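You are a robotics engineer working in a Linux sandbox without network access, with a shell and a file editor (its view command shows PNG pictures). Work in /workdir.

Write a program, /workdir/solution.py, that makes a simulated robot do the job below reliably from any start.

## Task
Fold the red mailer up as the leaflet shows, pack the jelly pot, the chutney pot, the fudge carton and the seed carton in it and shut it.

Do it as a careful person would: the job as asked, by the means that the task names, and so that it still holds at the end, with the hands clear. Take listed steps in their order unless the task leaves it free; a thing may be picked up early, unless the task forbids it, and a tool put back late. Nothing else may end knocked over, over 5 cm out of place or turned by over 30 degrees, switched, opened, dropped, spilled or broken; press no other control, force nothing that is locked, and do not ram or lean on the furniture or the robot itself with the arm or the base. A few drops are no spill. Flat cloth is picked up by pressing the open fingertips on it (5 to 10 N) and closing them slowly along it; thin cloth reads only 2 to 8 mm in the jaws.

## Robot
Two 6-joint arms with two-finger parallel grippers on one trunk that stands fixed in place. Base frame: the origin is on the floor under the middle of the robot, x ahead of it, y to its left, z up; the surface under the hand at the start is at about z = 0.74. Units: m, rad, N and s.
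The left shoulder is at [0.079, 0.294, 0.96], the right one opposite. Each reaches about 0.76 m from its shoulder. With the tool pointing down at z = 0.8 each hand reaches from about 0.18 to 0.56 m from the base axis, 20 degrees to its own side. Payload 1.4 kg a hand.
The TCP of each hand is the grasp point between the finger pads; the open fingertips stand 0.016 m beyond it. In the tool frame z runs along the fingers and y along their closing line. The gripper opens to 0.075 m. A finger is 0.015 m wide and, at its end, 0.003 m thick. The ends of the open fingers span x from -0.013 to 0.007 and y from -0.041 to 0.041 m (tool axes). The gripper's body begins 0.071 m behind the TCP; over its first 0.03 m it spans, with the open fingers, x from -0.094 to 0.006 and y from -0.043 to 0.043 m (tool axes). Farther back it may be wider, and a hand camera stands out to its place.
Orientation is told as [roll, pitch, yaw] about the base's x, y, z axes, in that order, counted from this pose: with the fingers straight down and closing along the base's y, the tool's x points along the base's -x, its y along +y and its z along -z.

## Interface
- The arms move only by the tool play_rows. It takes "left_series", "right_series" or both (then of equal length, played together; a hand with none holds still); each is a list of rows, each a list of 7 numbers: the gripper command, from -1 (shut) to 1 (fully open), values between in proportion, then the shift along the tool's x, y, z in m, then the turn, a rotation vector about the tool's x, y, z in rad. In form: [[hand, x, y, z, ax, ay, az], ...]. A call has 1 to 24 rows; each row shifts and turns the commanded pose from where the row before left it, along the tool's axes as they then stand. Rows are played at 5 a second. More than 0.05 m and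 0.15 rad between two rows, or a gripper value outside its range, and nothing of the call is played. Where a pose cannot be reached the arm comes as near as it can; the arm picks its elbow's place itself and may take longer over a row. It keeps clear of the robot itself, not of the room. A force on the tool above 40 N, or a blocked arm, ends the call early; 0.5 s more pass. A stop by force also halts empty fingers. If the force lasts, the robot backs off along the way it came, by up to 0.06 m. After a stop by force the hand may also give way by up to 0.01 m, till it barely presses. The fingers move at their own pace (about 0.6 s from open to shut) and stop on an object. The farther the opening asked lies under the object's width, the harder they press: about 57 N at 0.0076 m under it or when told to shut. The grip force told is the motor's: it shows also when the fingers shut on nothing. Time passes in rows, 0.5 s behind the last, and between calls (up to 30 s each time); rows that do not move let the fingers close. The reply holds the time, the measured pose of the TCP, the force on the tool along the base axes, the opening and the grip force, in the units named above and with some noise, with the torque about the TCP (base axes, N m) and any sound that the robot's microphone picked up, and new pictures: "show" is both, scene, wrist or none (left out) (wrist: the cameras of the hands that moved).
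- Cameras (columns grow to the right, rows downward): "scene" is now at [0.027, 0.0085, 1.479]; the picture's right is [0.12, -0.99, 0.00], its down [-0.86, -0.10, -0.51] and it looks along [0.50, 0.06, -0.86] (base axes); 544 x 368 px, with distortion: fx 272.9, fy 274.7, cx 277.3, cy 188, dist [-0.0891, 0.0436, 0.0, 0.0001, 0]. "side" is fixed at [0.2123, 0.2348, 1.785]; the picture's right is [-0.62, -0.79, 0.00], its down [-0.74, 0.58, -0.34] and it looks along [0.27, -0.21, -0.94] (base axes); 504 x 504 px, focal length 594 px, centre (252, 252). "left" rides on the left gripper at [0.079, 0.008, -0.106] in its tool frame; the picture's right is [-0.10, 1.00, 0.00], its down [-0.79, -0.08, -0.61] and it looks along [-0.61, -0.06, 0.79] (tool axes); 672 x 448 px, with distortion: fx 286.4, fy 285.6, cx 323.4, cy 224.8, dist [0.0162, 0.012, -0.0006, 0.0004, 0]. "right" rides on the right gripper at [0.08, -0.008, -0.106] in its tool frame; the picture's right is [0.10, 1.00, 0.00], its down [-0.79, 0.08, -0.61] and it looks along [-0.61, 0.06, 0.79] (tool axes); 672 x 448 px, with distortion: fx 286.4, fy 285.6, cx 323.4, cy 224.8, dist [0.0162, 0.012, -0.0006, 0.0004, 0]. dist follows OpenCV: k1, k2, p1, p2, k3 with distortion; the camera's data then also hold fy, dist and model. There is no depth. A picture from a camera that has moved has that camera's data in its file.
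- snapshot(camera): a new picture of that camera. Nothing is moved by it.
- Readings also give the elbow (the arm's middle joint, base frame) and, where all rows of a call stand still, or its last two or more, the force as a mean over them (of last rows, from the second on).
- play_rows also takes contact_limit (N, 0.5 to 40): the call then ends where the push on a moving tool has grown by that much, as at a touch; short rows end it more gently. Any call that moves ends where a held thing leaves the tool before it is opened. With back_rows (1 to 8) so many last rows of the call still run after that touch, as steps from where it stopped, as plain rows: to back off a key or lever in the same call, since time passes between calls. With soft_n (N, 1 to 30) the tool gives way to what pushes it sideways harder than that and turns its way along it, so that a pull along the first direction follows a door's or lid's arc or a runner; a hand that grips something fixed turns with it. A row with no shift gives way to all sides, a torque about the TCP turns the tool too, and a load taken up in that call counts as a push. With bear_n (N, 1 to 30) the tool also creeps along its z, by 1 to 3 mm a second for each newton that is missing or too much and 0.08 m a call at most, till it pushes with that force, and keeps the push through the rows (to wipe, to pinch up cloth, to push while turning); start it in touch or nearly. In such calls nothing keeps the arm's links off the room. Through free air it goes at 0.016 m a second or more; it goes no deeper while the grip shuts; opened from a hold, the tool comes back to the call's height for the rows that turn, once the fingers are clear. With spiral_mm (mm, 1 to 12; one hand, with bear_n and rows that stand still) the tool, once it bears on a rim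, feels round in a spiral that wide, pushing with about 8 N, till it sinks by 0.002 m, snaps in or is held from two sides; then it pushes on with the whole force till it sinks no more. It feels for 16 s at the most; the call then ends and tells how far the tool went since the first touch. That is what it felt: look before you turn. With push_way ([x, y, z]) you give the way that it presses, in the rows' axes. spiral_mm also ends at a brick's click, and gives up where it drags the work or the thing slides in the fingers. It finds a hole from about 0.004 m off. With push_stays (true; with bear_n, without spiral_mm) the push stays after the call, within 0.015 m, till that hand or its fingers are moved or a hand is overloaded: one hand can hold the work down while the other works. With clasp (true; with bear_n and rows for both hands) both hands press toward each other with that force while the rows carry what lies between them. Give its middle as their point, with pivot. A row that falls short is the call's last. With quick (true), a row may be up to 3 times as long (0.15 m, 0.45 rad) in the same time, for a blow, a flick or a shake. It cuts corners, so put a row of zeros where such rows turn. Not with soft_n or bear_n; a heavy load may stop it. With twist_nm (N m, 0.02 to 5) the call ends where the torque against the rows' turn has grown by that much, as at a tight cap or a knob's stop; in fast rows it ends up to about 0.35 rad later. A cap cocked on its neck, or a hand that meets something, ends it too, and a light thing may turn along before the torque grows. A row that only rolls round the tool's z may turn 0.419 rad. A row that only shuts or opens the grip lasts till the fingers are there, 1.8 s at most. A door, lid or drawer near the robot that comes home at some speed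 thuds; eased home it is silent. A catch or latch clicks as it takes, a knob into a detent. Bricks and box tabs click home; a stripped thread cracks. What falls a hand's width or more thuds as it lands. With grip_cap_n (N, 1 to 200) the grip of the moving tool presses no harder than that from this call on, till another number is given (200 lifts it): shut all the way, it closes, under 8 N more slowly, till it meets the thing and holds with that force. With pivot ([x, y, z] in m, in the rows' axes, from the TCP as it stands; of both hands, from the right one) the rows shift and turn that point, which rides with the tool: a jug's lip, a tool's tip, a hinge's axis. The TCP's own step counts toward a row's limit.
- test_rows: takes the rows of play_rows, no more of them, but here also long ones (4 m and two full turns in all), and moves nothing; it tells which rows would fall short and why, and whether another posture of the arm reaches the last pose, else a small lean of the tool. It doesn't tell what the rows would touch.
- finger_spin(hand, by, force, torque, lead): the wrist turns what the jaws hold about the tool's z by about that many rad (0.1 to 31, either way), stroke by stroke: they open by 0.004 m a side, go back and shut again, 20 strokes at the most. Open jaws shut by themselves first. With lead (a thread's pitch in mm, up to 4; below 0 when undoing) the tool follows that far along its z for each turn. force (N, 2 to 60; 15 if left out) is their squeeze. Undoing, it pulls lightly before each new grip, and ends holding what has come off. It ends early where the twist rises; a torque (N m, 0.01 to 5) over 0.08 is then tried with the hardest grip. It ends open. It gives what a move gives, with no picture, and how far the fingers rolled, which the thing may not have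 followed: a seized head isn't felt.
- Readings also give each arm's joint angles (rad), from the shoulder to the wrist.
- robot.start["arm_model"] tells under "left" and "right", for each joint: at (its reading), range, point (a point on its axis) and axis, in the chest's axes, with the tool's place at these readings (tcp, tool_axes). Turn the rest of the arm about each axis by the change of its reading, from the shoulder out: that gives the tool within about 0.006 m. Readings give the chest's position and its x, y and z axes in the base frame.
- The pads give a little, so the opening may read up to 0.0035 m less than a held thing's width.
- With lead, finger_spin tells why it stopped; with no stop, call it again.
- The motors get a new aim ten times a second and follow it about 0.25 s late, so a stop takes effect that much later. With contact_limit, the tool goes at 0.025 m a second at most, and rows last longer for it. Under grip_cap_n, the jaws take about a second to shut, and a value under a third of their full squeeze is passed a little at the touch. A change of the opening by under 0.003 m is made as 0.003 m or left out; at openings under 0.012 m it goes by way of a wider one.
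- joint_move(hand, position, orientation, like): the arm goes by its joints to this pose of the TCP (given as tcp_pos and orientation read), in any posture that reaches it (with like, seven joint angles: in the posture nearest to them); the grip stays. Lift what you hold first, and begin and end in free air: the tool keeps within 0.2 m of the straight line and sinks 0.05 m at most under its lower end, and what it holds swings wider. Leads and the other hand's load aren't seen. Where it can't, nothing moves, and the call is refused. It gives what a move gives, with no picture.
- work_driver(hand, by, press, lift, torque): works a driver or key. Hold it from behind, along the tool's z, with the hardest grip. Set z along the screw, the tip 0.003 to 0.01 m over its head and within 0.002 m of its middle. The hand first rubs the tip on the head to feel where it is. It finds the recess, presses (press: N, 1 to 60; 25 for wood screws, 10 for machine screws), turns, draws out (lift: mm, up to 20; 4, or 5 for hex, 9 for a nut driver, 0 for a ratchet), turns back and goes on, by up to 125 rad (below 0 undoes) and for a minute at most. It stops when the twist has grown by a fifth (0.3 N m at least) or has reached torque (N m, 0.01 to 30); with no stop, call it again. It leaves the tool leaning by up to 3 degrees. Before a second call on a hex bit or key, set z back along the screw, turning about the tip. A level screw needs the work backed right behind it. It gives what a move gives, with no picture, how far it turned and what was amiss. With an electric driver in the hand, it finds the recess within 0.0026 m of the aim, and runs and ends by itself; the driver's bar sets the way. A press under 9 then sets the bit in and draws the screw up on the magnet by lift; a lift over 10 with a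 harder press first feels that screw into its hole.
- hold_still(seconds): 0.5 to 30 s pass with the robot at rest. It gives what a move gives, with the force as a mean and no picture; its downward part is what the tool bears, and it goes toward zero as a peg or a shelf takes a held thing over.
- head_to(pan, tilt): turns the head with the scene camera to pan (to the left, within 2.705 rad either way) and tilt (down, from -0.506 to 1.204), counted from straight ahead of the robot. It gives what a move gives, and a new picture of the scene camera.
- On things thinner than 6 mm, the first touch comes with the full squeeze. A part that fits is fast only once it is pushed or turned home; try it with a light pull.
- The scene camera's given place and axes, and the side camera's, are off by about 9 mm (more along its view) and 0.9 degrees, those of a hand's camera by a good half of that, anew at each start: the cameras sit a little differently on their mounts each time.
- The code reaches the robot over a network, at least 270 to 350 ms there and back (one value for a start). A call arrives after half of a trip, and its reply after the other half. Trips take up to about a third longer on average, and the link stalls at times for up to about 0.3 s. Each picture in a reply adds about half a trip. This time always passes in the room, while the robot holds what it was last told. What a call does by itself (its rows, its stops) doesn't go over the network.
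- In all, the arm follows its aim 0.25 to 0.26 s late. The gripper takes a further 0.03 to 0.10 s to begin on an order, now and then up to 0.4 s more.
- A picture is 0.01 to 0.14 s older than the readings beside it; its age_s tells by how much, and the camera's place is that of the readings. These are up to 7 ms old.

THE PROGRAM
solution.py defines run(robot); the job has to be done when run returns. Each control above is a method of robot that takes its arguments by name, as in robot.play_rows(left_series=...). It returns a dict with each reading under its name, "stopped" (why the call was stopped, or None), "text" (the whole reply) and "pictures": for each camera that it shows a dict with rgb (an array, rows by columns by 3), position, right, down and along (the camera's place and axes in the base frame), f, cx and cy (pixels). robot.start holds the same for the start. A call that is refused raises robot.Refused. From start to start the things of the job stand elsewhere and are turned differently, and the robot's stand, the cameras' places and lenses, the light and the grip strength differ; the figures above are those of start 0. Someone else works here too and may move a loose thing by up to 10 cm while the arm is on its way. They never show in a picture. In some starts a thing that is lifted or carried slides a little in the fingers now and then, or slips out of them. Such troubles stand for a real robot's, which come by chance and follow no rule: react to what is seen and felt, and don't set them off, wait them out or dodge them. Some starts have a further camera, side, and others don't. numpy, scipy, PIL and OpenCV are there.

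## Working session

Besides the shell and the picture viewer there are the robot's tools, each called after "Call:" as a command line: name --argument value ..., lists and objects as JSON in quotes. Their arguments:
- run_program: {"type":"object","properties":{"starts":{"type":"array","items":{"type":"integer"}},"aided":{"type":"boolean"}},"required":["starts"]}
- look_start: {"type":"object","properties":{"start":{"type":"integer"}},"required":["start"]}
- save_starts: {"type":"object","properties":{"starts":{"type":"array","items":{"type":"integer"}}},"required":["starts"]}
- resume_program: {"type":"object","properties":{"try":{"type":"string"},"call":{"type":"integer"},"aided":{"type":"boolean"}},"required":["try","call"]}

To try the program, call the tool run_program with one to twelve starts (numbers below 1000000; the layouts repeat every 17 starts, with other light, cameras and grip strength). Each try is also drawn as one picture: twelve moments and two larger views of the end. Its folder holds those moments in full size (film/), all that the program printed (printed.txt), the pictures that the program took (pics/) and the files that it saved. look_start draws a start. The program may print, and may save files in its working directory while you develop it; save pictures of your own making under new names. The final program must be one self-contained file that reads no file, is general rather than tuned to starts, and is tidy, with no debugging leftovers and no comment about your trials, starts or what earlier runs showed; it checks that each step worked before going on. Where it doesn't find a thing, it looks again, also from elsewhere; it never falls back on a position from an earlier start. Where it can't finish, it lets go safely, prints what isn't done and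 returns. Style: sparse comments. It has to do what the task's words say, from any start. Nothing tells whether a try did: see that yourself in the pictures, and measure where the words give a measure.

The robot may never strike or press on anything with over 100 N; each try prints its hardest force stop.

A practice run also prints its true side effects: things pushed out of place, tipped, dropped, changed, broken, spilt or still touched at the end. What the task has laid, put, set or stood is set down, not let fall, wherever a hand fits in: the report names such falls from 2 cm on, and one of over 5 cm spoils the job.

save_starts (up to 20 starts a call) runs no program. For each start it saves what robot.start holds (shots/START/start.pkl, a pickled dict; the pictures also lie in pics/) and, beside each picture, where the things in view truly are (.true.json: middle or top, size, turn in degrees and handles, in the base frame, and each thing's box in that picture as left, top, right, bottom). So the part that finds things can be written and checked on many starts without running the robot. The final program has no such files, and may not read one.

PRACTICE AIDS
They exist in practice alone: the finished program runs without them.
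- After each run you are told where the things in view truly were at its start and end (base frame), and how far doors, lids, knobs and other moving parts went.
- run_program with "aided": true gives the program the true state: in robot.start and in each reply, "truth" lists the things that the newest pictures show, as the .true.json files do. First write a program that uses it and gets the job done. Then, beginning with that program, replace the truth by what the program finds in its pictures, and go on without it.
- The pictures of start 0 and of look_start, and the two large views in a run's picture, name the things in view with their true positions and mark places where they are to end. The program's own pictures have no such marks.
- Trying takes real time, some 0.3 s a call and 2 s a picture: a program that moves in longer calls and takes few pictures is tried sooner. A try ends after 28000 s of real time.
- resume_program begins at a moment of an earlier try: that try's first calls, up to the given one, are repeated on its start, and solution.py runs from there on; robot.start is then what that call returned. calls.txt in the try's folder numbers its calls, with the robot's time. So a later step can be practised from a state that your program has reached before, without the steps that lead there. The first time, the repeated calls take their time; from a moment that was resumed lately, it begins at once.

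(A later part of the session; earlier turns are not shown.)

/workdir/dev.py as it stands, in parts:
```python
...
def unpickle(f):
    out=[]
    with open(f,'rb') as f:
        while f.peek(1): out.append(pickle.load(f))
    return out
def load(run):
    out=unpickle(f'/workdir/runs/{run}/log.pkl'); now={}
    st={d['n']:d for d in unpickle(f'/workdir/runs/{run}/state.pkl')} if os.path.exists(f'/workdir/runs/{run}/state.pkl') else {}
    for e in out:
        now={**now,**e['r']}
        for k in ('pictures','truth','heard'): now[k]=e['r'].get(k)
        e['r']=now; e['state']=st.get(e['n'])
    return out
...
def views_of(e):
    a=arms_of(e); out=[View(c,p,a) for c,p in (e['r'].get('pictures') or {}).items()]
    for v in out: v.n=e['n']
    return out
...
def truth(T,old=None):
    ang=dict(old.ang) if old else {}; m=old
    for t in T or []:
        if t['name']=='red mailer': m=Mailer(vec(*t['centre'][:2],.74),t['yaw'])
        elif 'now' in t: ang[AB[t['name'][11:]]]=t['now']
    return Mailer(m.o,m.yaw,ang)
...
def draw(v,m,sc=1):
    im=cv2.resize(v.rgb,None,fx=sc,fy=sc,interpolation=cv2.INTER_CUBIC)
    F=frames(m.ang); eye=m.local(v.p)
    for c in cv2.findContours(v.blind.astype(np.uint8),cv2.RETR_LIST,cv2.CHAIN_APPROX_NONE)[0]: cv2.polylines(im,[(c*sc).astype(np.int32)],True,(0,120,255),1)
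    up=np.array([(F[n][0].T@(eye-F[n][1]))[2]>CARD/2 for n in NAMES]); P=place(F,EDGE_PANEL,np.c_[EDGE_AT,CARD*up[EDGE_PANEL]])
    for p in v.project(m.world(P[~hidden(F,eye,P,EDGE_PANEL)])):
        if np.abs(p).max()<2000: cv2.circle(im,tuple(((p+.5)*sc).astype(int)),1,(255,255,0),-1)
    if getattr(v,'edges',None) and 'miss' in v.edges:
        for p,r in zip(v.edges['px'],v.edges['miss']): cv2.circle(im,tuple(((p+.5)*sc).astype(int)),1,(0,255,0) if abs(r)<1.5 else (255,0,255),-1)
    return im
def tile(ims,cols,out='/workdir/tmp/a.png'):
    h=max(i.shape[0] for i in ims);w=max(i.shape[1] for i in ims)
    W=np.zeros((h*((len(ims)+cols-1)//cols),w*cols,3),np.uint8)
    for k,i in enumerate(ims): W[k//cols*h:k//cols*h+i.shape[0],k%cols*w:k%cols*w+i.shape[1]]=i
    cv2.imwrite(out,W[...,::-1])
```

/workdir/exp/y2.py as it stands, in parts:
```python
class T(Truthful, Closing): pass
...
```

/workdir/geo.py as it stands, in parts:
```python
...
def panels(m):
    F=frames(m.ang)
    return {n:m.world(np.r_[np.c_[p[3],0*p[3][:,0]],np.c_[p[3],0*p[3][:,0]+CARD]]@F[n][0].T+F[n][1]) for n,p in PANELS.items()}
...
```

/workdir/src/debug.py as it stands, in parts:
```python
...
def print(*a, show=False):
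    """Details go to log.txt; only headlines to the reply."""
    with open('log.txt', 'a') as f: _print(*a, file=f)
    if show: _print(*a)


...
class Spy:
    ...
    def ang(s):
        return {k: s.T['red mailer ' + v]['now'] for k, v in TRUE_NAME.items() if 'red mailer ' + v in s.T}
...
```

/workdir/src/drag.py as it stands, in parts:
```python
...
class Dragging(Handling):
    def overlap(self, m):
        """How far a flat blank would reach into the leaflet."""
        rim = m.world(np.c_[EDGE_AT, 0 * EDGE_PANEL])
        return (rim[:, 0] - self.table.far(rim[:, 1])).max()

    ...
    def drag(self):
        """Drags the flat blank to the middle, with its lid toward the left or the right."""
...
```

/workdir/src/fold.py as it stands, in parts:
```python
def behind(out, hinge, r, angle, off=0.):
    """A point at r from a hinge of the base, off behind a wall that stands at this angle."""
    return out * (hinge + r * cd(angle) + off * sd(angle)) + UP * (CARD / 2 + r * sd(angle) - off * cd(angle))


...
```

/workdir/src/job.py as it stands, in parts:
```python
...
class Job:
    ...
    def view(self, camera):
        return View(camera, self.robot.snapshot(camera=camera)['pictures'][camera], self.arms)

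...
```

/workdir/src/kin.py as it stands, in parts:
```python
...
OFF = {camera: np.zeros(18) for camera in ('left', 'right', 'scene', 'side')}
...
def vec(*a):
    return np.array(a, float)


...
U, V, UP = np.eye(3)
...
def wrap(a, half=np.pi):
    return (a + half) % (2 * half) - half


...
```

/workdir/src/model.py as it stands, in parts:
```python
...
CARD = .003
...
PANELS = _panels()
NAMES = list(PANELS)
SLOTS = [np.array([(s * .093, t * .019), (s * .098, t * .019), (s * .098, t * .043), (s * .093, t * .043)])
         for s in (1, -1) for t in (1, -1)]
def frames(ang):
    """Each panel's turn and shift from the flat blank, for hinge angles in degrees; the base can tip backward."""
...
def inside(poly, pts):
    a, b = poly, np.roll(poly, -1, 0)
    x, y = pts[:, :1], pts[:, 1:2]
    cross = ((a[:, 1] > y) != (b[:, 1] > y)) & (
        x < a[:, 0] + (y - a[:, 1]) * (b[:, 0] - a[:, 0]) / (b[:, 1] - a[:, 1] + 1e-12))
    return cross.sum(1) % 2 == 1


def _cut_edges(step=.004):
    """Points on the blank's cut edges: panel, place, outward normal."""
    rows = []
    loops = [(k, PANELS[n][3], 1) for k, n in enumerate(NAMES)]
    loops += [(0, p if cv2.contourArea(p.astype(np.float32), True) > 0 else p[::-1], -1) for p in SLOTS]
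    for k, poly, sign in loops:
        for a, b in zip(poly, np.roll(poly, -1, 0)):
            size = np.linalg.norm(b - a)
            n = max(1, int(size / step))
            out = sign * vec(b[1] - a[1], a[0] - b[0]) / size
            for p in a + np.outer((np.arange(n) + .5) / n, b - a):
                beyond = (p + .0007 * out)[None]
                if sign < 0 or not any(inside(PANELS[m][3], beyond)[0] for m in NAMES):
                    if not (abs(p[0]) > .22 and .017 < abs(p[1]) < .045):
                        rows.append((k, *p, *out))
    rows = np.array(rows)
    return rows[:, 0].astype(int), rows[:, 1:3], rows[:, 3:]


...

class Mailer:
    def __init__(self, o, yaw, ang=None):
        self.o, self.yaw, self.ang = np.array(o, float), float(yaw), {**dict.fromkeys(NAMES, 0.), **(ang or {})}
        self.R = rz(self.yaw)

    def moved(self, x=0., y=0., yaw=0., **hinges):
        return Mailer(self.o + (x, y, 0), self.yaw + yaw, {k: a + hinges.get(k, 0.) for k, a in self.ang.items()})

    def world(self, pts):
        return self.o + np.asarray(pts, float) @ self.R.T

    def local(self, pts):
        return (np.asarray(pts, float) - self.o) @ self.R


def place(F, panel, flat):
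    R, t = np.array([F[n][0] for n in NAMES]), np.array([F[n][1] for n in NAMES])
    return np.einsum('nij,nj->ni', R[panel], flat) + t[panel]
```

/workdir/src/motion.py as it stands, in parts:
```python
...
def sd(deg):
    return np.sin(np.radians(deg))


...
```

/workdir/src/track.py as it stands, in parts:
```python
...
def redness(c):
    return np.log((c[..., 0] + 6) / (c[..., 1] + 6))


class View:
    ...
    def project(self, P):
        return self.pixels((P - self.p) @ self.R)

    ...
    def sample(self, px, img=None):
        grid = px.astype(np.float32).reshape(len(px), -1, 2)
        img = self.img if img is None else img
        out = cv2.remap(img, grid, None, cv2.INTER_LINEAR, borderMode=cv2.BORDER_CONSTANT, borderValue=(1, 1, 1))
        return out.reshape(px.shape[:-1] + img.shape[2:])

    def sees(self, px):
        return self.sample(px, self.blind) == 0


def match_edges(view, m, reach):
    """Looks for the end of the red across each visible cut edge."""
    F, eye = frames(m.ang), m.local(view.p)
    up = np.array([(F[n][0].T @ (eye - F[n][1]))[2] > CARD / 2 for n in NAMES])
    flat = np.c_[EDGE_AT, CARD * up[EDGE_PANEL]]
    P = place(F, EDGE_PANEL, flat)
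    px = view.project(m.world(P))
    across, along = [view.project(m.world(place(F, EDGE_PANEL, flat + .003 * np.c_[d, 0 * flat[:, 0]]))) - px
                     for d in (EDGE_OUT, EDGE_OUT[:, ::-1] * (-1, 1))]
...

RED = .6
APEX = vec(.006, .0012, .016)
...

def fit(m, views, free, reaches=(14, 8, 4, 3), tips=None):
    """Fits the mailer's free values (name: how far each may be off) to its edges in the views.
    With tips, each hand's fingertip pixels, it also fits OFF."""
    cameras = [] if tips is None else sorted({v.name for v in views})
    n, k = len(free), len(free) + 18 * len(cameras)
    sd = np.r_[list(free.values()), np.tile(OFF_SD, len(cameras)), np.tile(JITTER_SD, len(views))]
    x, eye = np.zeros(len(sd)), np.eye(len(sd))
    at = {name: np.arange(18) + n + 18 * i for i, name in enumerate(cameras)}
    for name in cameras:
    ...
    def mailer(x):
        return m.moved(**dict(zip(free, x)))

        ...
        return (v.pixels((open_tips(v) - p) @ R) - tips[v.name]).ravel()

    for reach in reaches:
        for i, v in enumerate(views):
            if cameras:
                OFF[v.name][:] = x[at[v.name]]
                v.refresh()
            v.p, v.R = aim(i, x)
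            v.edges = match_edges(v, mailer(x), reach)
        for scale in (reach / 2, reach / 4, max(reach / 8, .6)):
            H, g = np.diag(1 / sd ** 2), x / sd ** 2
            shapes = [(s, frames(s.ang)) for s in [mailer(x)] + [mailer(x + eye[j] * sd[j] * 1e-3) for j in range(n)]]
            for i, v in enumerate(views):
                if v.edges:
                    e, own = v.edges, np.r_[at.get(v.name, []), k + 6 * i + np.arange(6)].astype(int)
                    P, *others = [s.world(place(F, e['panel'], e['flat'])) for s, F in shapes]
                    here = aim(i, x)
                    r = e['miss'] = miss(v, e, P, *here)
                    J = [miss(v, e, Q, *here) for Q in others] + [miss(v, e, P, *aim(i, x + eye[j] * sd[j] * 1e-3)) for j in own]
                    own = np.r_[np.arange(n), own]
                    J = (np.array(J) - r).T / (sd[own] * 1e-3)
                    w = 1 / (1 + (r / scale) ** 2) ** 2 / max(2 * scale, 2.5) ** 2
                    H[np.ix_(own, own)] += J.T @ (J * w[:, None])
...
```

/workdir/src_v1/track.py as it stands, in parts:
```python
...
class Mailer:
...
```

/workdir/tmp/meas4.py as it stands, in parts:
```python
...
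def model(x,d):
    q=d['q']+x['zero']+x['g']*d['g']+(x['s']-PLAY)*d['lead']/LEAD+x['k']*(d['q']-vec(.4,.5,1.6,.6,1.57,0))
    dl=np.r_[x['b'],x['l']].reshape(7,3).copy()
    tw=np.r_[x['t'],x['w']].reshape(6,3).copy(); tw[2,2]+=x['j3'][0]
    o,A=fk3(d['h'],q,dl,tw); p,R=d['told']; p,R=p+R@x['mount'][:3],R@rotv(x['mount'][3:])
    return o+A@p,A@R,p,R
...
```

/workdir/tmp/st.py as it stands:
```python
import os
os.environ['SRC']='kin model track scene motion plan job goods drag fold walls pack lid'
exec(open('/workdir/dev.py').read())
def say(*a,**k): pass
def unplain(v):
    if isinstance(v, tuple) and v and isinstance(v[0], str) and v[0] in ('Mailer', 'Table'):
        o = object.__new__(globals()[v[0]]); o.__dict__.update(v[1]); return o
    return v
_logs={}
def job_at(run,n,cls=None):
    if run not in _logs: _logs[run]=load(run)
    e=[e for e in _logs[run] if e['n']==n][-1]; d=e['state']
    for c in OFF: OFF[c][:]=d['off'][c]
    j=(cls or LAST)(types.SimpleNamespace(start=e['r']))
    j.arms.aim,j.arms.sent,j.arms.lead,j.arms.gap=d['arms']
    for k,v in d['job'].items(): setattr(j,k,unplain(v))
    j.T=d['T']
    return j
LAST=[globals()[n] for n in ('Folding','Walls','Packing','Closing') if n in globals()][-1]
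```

```bash
cd /workdir && ./lg 061_start9 sideL
```

```text
== sideL@360
#362 righted l[-102 52 98] F[1.7 -2 -2.1] g0 r[56 -61 26] F[-0 -0.1 -5 ] g2 | M[-1 -3 2] y2 t0 | back=70 lid=7 wingL=3
#372 tipped l[-244 0 6] F[-0.9 -0.7 0.4] g0 r[58 -59 39] F[0 -0.3 1.8] g2 | M[1 1 12] y0 t5 | front=85 back=76 tuck=-0 outerR=3
#374 down l[-207 -3 5] F[-0.5 -0.6 1.4] g0 r[57 -60 26] F[-0.5 0.1 -6 ] g2 | M[3 1 1] y-1 t0 | front=90 outerR=1 outerL=7 topL=4 innerL=3
#381 upright l[-122 -5 86] F[-1.4 -1.5 2.3] g40 |  outerL=86 topL=6 innerL=5
#382 rolled l[-85 -2 36] F[-0.1 0.6 -5.4] g40 |  bearL=94 outerL=91 topL=40 innerL=92
#383 deep l[-89 -3 34] F[1.7 4.3 -15.9] g30 |  bearL=90 topL=36 innerL=109
#384 0 0.028 l[-89 -2 34] F[0.4 1.7 -3.6] g30 |  fearL=96
#385 4 0.022 l[-91 -2 35] F[1.5 2.9 -7.1] g24 |  fearL=94 topL=38 innerL=113
#386 9 0.016 l[-93 -2 36] F[1.8 2.5 -6.1] g20 |  fearL=93 topL=42 innerL=115
#387 9 0.011 l[-95 -2 35] F[1.9 2.3 -6.1] g15 | M[1 1 1] y-1 t0 | fearL=91 topL=46 innerL=119
#388 4 0 l[-99 -1 35] F[0.4 1.1 -3.7] g10 | M[1 1 1] y-1 t0 | fearL=90 topL=51 innerL=124
#389 0 0 l[-100 0 34] F[0.7 1.7 -5.3] g8 | M[1 1 1] y-1 t0 | topL=55
#398 hold l[-88 -2 57] F[1.2 0.3 -17.7] g0 |  bearL=82 outerL=32 topL=33 innerL=88 wingL=1
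#399 seated l[-88 -2 57] F[1.3 0.3 -17.7] g0 |  
#403 side l[-86 -5 87] F[-0.7 0.2 -0.3] g0 |  outerL=40 topL=29 innerL=72
== sideR@407
Traceback (most recent call last):
 File "solution.py", line 1783, in stages
 f()
 ~^^
 File "solution.py", line 1802, in <lambda>
 def seq(*fs): return lambda: [f(*a) for f, *a in fs]
 ~^^^^
 File "solution.py", line 1552, in hold_side
 self.pinch(hand, vec(side_of(hand)[0] * .0995, -.01, .032), slant(0, 0, 28), -V, force=8)
 ~~~~~~~~~~^^^^^^^^^^^^^^^^^^^^^^^^^^^^^^^^^^^^^^^^^^^^^^^^^^^^^^^^^^^^^^^^^^^^^^^^^^^^^^^
 File "solution.py", line 1394, in pinch
 self.travel(hand, (*self.pose(tip + UP * .05, along, camera), gap))
 ~~~~~~~~~~~^^^^^^^^^^^^^^^^^^^^^^^^^^^^^^^^^^^^^^^^^^^^^^^^^^^^^^^^
 File "solution.py", line 906, in travel
 raise Trouble(f'the {hand} hand finds no free way')
<run_path>.Trouble: the left hand finds no free way

ends@112 turn@229 earsR@243 earsL@302 sideL@360 sideR@407 FAILED #407 Trouble('the left hand finds no free way') | t 711 real 817 front=80 back=67 lid=8 fearR=98 bearR=86 fearL=90 bearL=81 outerL=40 topL=29 inn
```

```bash
cd /workdir
cat > tmp/looks.py <<'E'
exec(open('/workdir/tmp/st.py').read())
def looks(run):
    """Each recorded look: n, expectation, prior box, truth, views."""
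    L=_logs.setdefault(run,load(run)); out=[]
    for d in unpickle(f'/workdir/runs/{run}/state.pkl'):
        if 'look' in d:
            for c in OFF: OFF[c][:]=d['off'][c]
            es=[]
            for e in reversed([e for e in L if e['n']<=d['n']]):
                if e['call']!='snapshot': break
                es.append(e)
                if 'scene' in e['r']['pictures']: break
            out.append(types.SimpleNamespace(n=d['n'],free=d['look'],prior=unplain(d['job']['box']),truth=unplain(d['truth']),es=es[::-1],off=d['off'],job=d['job']))
    return out
def views(l):
    for c in OFF: OFF[c][:]=l.off[c]
    return [v for e in l.es for v in views_of(e)]
if __name__=='__main__':
    LL=looks(sys.argv[1]); print([(l.n,l.free) for l in LL]); ims=[]
    for l in LL:
        if str(l.n) in sys.argv[2:]:
            V_=views(l)
            for v in V_:
                im=draw(v,l.truth,2 if v.name=='scene' else 1)
                if v.name=='scene':
                    c=(v.project(l.truth.o[None]+UP*.04)[0]*2).astype(int); im=cv2.resize(im[max(0,c[1]-130):c[1]+110,c[0]-180:c[0]+180],(540,360))
                else: im=cv2.resize(im,(540,360),interpolation=cv2.INTER_AREA)
                ims.append(im)
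            ims+=[np.zeros((360,540,3),np.uint8)]*(3-len(V_))
    if ims: tile(ims,3)
E
python3 tmp/looks.py 061_start9 132 155 172 228
```

```text
[(120, {}), (132, {'back': 3, 'lid': 2}), (144, {'back': 3, 'lid': 2}), (155, {'back': 33, 'lid': 10}), (164, {'base': 15}), (172, {'base': 0, 'front': 30}), (188, {'front': 81}), (193, {'base': 0}), (201, {'base': 0}), (213, {'back': 50}), (228, {'back': 83, 'lid': 8}), (242, {'front': 86, 'back': 78}), (250, {'front': 89}), (265, {'bearR': 54.15}), (282, {'bearR': 86.63999999999999}), (300, {'fearR': 86.63999999999999}), (310, {'front': 89}), (325, {'bearL': 54.15}), (341, {'bearL': 86.63999999999999}), (359, {'fearL': 86.63999999999999}), (367, {'back': 84}), (377, {'outerL': 7}), (381, {'outerL': 84, 'topL': 8, 'innerL': 7}), (393, {'outerL': 90, 'topL': 75, 'innerL': 105}), (403, {})]
```

View /workdir/tmp/a.png

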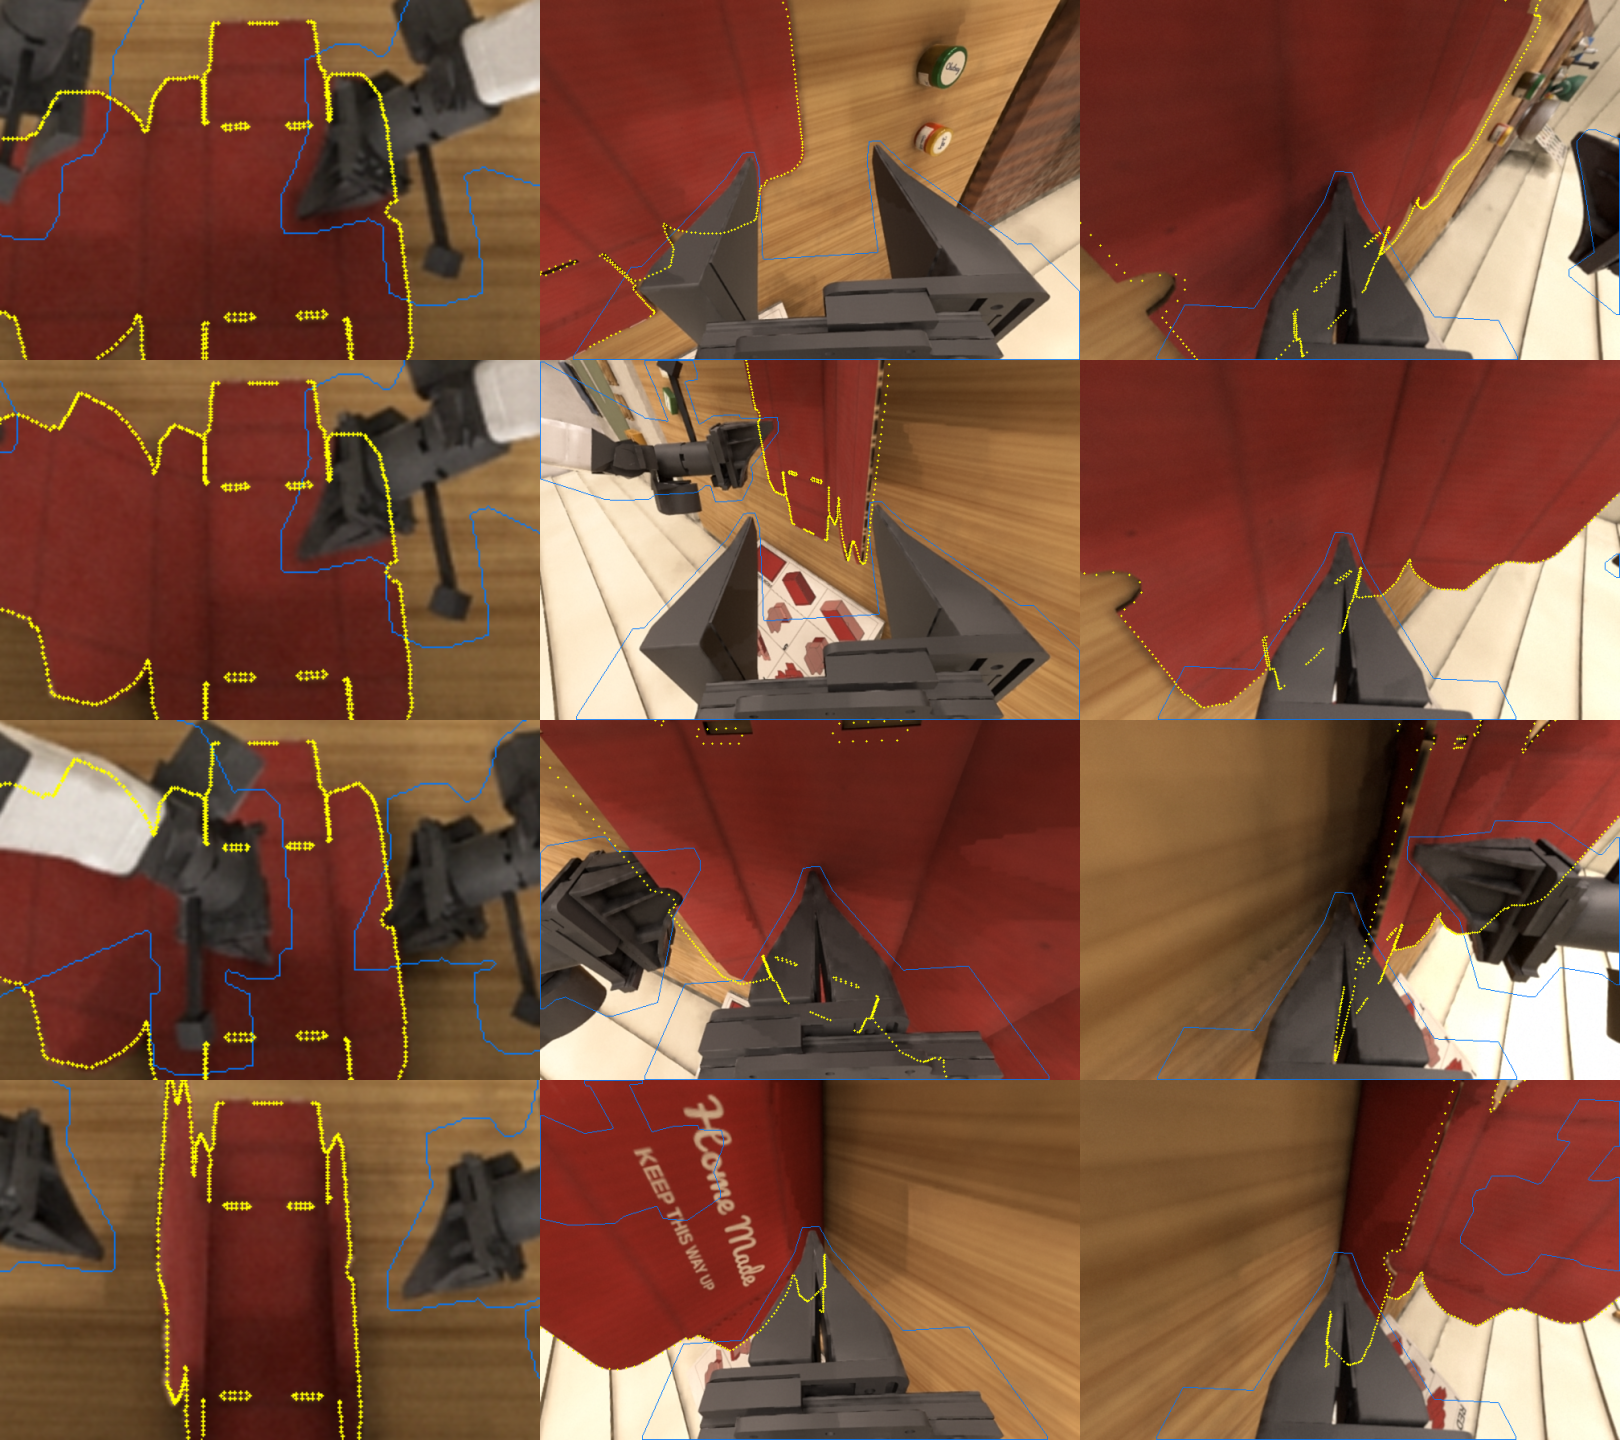

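```bash
cd /workdir && python3 tmp/looks.py 061_start9 265 300 367 403 >/dev/null
```

```text
(no output)
```

View /workdir/tmp/a.png

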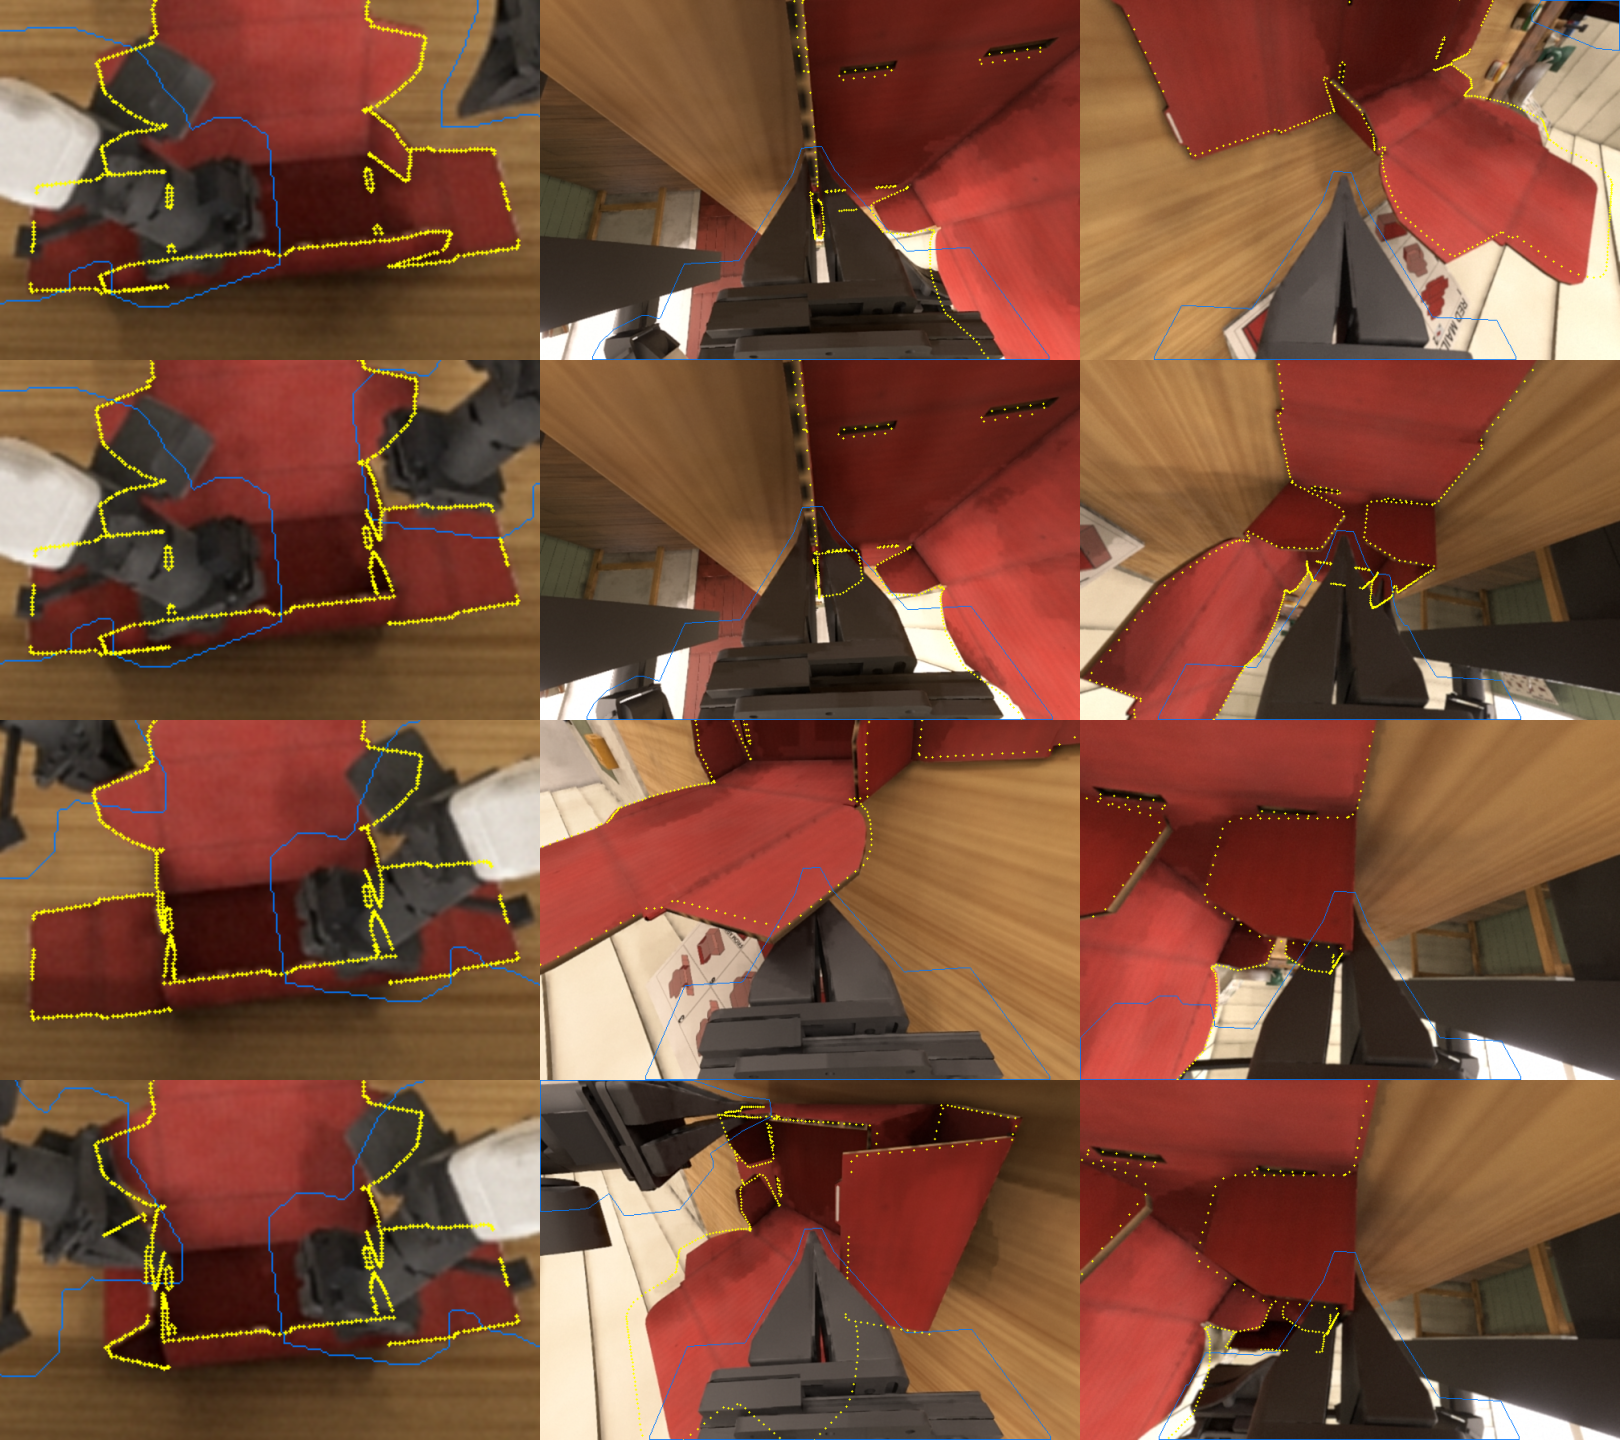

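```bash
cd /workdir && cp -r src src_v2a && grep -n "EDGE_\|hidden(" src/*.py dev.py | grep -v "^src/model\|^src/track" ; python3 - <<'E'
s=open('/workdir/src/model.py').read()
i=s.index("def _cut_edges"); j=s.index("class Mailer")
s=s[:i]+'''def _edges(step=.004):
    """Points on the panels' edges: panel, the panel whose hinge it is (0 at a cut), place, outward normal."""
    rows = []
    loops = [(k, PANELS[n][3], 1) for k, n in enumerate(NAMES)]
    loops += [(0, p if cv2.contourArea(p.astype(np.float32), True) > 0 else p[::-1], -1) for p in SLOTS]
    for k, poly, sign in loops:
        for a, b in zip(poly, np.roll(poly, -1, 0)):
            size = np.linalg.norm(b - a)
            n = max(1, int(size / step))
            out = sign * vec(b[1] - a[1], a[0] - b[0]) / size
            for p in a + np.outer((np.arange(n) + .5) / n, b - a):
                across = [max(k, i) for i, name in enumerate(NAMES) if i != k and inside(PANELS[name][3], (p + .0007 * out)[None])[0]]
                if not (abs(p[0]) > .22 and .017 < abs(p[1]) < .045):
                    rows.append((k, max(across, default=0), *p, 0, *out, 0))
    rows = np.array(rows)
    return rows[:, 0].astype(int), rows[:, 1].astype(int), rows[:, 2:5], rows[:, 5:]


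EDGE_PANEL, EDGE_HINGE, EDGE_AT, EDGE_OUT = _edges()


def carried_by(hinges):
    """Which panels turn with these hinges."""
    out = {}
    for name, (parent, *_) in PANELS.items():
        out[name] = name in hinges or out.get(parent, False)
    return np.array(list(out.values()))


def first_hit(F, eye, pts, own):
    """How far along the line from the eye to each point (1: at it) another panel than its own is met."""
    hit = np.full(len(pts), np.inf)
    for k, name in enumerate(NAMES):
        R, t = F[name]
        e, P = R.T @ (eye - t), (pts - t) @ R
        f = (np.clip(e[2], .0002, CARD - .0002) - e[2]) / (P[:, 2] - e[2] + 1e-12)
        at, poly = e[:2] + f[:, None] * (P[:, :2] - e[:2]), PANELS[name][3]
        near = np.flatnonzero((f > 0) & (f < hit) & (own != k) & (at > poly.min(0)).all(1) & (at < poly.max(0)).all(1))
        if len(near):
            near = near[inside(poly, at[near])]
            hit[near] = f[near]
    return hit


'''+s[j:]
open('/workdir/src/model.py','w').write(s)

s=open('/workdir/src/track.py').read()
i=s.index("def match_edges"); j=s.index("RED = .6")
s=s[:i]+'''def visible_edges(view, m, panels):
    """The edge points that the view shows: panel, place on the blank, pixel, normal, pixels between points,
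    and whether more card lies behind."""
    F, eye, bend = frames(m.ang), m.local(view.p), np.r_[0, [m.ang[n] for n in NAMES[1:]]][EDGE_HINGE]
    k = np.flatnonzero(panels[EDGE_PANEL] & ((EDGE_HINGE == 0) | (np.abs(bend) > 25)))
    panel, out = EDGE_PANEL[k], EDGE_OUT[k]
    up = np.array([(F[n][0].T @ (eye - F[n][1]))[2] > CARD / 2 for n in NAMES])[panel]
    flat = EDGE_AT[k] + CARD * np.outer(up, UP) + out * (.0024 * (.5 - up) * sd(bend[k]))[:, None]
    P, beyond, further = [place(F, panel, flat + d) for d in (0, .001 * out, .004 * np.cross(UP, out))]
    px = view.project(m.world(P))
    across, along = view.project(m.world(beyond)) - px, view.project(m.world(further)) - px
    size = np.linalg.norm(along, axis=1) + 1e-9
    n = along[:, ::-1] * (1, -1) / size[:, None]
    width = (n * across).sum(1)
    ok = np.flatnonzero(view.sees(px) & (np.abs(width) > .03 * size) & ((m.world(P) - view.p) @ view.R[:, 2] > .04))
    hit = first_hit(F, eye, beyond[ok], panel[ok])
    ok, backed = ok[hit > .999], np.isfinite(hit[hit > .999])
    return panel[ok], flat[ok], px[ok], (n * np.sign(width)[:, None])[ok], size[ok], backed


def match_edges(view, m, reach, panels):
    """Looks across each visible edge for the end of the red or, with card behind it, for a step in the shade."""
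    panel, flat, px, n, size, backed = visible_edges(view, m, panels)
    if not len(panel):
        return None
    s = np.arange(-reach - 4, reach + 4.1, .5)
    col = view.sample(px[:, None] + s[:, None] * n[:, None])
    red, shade = np.cumsum([np.clip((redness(col) - RED) / .25 + .5, 0, 1), np.log(col[..., 0] + 6)], 2)
    i = np.arange(8, len(s) - 8)
    within = (red[:, i - 1] - red[:, i - 7]) / 6
    step = np.abs(shade[:, i + 4] - shade[:, i] - shade[:, i - 1] + shade[:, i - 5]) / 4
    score = within - (red[:, i + 3] - red[:, i]) / 3
    score = np.maximum(score, backed[:, None] * within * .9 * np.tanh(step / .2))
    near = score * np.exp(-.25 * (s[i] / max(reach, 3)) ** 2)
    k, best = np.arange(len(panel)), near.argmax(1)
    j = i[best]
    a, b = col[k, j - 5], col[k, j + 4]
    mix = ((col[k[:, None], j[:, None] + np.arange(-5, 5)] - b[:, None]) * (a - b)[:, None]).sum(2)
    mix = np.clip(mix / (((a - b) ** 2).sum(1)[:, None] + 1e-6), 0, 1)
    found = px + (s[j] - 2.75 + .5 * mix.sum(1))[:, None] * n
    good = (score[k, best] > .5) & view.sees(found + 3 * n)
    close = (score * np.exp(-.5 * (s[i] / np.clip(size / 2, 1.2, 5)[:, None]) ** 2)).max(1)
    support = (close - .4 - .6 * (1 - within.max(1))) @ np.minimum(size / 4, 1)
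    return dict(panel=panel[good], flat=flat[good], px=found[good], n=n[good], tried=panel, support=support)


def support(m, views, panels):
    """How well the pictures bear out the edges of these panels."""
    matches = [match_edges(v, m, 3 if v.name == 'scene' else 8, panels) for v in views]
    return sum(e['support'] for e in matches if e)


ALL = carried_by(['base'])
'''+s[j:]
s=s.replace("def fit(m, views, free, reaches=(14, 8, 4, 3), tips=None):","def fit(m, views, free, reaches=(14, 8, 4, 3), tips=None, panels=ALL):")
s=s.replace("match_edges(v, mailer(x), reach)","match_edges(v, mailer(x), reach, panels)")
s=s.replace("                if v.edges:\n                    e, own","                if v.edges and len(v.edges['px']):\n                    e, own")
s=s.replace("        if v.edges:\n            out.hits","        if v.edges and len(v.edges['px']):\n            out.hits")
open('/workdir/src/track.py','w').write(s)
s=open('/workdir/src/drag.py').read()
s=s.replace("m.world(np.c_[EDGE_AT, 0 * EDGE_PANEL])","m.world(EDGE_AT)")
open('/workdir/src/drag.py','w').write(s)
s=open('/workdir/dev.py').read()
i=s.index("    up=np.array"); j=s.index("        if np.abs(p).max()")
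s=s[:i]+"    for p in visible_edges(v,m,ALL)[2]:\n"+s[j:]
open('/workdir/dev.py','w').write(s)
E
cat tmp/cal3.py | head -40
```

```text
src/drag.py:27:        rim = m.world(np.c_[EDGE_AT, 0 * EDGE_PANEL])
dev.py:41:    up=np.array([(F[n][0].T@(eye-F[n][1]))[2]>CARD/2 for n in NAMES]); P=place(F,EDGE_PANEL,np.c_[EDGE_AT,CARD*up[EDGE_PANEL]])
dev.py:42:    for p in v.project(m.world(P[~hidden(F,eye,P,EDGE_PANEL)])):
import sys; sys.path.insert(0,'/workdir')
from dev import *
res={}
for s in sys.argv[1:]:
    reset(); L=load(f'058_start{s}'); T=truth(L[0]['r']['truth'])
    V=[v for e in L[1:] for v in views_of(e)]
    t=time.time(); m=find_blank(next(v for v in V if v.name=='scene')); t1=time.time()-t
    tips={h:fingertips([v for v in V if v.name==h]) for h in SIDE}
    f=fit(m,V,dict(x=.03,y=.03,yaw=4),(48,32,20,12,6,3),tips); t2=time.time()-t
    print(s,'coarse',(m.o-T.o)[:2]*1e3,round(wrap(m.yaw-T.yaw,180),1),'fit',(f.o-T.o)[:2]*1e3,round(wrap(f.yaw-T.yaw,180),2),'hits',int(f.hits.sum()),int(f.tried.sum()),'t %.1f %.1f'%(t1,t2))
    for c in OFF: print('   ',c,OFF[c][:3]*1e3,np.degrees(OFF[c][3:6]),np.degrees(OFF[c][6:12]),OFF[c][12:15]*1e3,np.degrees(OFF[c][15:17]), (lambda v:(v.pixels((open_tips(v)-v.mount(OFF[c])[0])@v.mount(OFF[c])[1])-tips[c]).ravel())(next(v for v in V if v.name==c)) if c in SIDE else '')
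    J=np.array([v.jitter for v in V if v.name in SIDE]); print('    jitter',J[:,:3].std(0)*1e3,np.degrees(J[:,3:].std(0)),'worst hit',min((np.abs(v.edges['miss'])<1.5).sum()/len(v.edges['tried']) for v in V if v.edges))
    pickle.dump(({c:o.copy() for c,o in OFF.items()},f.o,f.yaw),open(f'/workdir/tmp/off_{s}.pkl','wb'))
```

```bash
cd /workdir && cat >> src/track.py <<'E'


def track(m, views, expected):
    """The mailer as the views show it, from how it was and what its hinges should stand at now."""
    place, moved = dict(x=.01, y=.01, yaw=3), carried_by(expected)
    before, m = m.ang, Mailer(m.o, m.yaw, {**m.ang, **expected})
    m = fit(m, views[:1], place, (8, 4), panels=ALL if moved.sum() > 8 else ~moved)
    if expected:
        m = max((m.moved(**{n: f * (before[n] - a) for n, a in expected.items()}) for f in np.arange(0, 1.01, .1)),
                key=lambda m: support(m, views, moved))
    for name in expected:
        panels, low, high = carried_by([name]), *sorted((before[name], expected[name]))
        turns = np.arange(low - 15, high + 20, 2 if panels.sum() > 3 else 4) - m.ang[name]
        m = max((m.moved(**{name: t}) for t in turns),
                key=lambda m: support(m, views, panels) - .03 * abs(m.ang[name] - expected[name]))
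    free = {name: 5 if name in expected or abs(a) > 3 else .7 for name, a in m.ang.items()}
    return fit(m, views, {**place, **free}, (9, 5, 3))
E
cat > tmp/tr.py <<'E'
__name__='x'
exec(open('/workdir/tmp/looks.py').read())
def fresh(l):
    return {AB[t['name'][11:]] for e in l.es for t in e['r'].get('truth') or [] if 'now' in t}
def evaluate(run,only=None,verbose=True):
    last=None
    for l in looks(run):
        if only and l.n not in only: continue
        V_=views(l); prior=l.prior
        if last: prior=Mailer(prior.o+last[0].o-last[1].o,prior.yaw+last[0].yaw-last[1].yaw,{k:a+last[0].ang[k]-last[1].ang[k] for k,a in prior.ang.items()})
        t=time.time(); m=track(prior,V_,l.free); t=time.time()-t; T=l.truth; fr=fresh(l)|{'base'}
        d=T.local(m.o)*1e3; bad={k:m.ang[k]-T.ang[k] for k in NAMES if abs(m.ang[k]-T.ang[k])>(2.5 if k in fr else 12)}
        print(l.n,f'{len(V_)}v {t:.1f}s d[{d[0]:.0f} {d[1]:.0f}] y{wrap(m.yaw-T.yaw,180):.1f} hit {m.hits.sum()/m.tried.sum():.2f}',' '.join(f'{k}:{a:.0f}' for k,a in l.free.items()),'|',' '.join(f"{k}={T.ang[k]:.0f}{'' if k in fr else '?'}{e:+.0f}" for k,e in bad.items()))
        last=None if only else (m,T)
    return m,V_
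if len(sys.argv)>1:
    only=[int(a) for a in sys.argv[2:]]
    m,V_=evaluate(sys.argv[1],only)
    if only: tile([draw(v,m,2 if v.name=='scene' else 1)[100:548,200:872] if v.name=='scene' else draw(v,m) for v in V_],2)
E
python3 tmp/tr.py 061_start9
```

```text
120 3v 0.1s d[-2 -1] y0.0 hit 0.52  | 
132 3v 0.3s d[-1 -1] y0.0 hit 0.64 back:3 lid:2 | back=0-5 lid=-1+4
144 3v 0.3s d[-1 -1] y0.1 hit 0.59 back:3 lid:2 | back=-0-3
155 3v 0.4s d[-1 -1] y0.2 hit 0.56 back:33 lid:10 | 
164 3v 0.4s d[-1 -1] y-0.2 hit 0.58 base:15 | back=33+3
172 3v 0.4s d[-2 0] y0.5 hit 0.49 base:0 front:30 | front=32-5
188 3v 0.3s d[-0 -2] y0.5 hit 0.61 front:81 | 
193 3v 0.3s d[-1 -0] y-0.1 hit 0.68 base:0 | 
201 3v 0.3s d[0 -1] y-0.1 hit 0.51 base:0 | front=79-3
213 3v 0.3s d[-1 -2] y0.1 hit 0.56 back:50 | front=79-3
228 3v 0.4s d[-0 -1] y-0.1 hit 0.72 back:83 lid:8 | 
242 1v 0.2s d[0 -2] y-0.3 hit 0.90 front:86 back:78 | front=81?-14 fearR=12?-12
250 2v 0.2s d[-0 1] y-1.1 hit 0.69 front:89 | lid=8+4 fearR=11-11
265 3v 0.2s d[1 1] y0.4 hit 0.74 bearR:54 | fearR=11-11
282 3v 0.2s d[-0 2] y0.6 hit 0.65 bearR:87 | fearR=11-11 bearR=86+9
300 3v 0.2s d[1 1] y0.1 hit 0.69 fearR:87 | bearR=86+7
310 2v 0.2s d[1 -1] y0.2 hit 0.80 front:89 | bearR=86+7
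325 3v 0.2s d[-0 1] y-0.1 hit 0.65 bearL:54 | bearL=54+4
341 3v 0.2s d[1 0] y0.2 hit 0.73 bearL:87 | bearL=89+5
359 3v 0.3s d[2 -0] y0.4 hit 0.76 fearL:87 | bearL=89+3
367 3v 0.3s d[2 -0] y0.1 hit 0.65 back:84 | bearL=89+4
377 3v 0.2s d[-1 2] y0.2 hit 0.63 outerL:7 | front=90+3 back=75+3 topL=4-4 innerL=3-3
381 3v 0.3s d[1 -0] y-0.5 hit 0.65 outerL:84 topL:8 innerL:7 | topL=6-5 innerL=5+3
393 3v 0.4s d[1 -0] y-0.4 hit 0.53 outerL:90 topL:75 innerL:105 | fearL=90+9 outerL=52+45 topL=29+53 innerL=72+10
403 3v 0.1s d[-2 -1] y-0.8 hit 0.28  | fearL=90+9 bearL=81+7 outerL=40+54 topL=29+54 innerL=72+10
```

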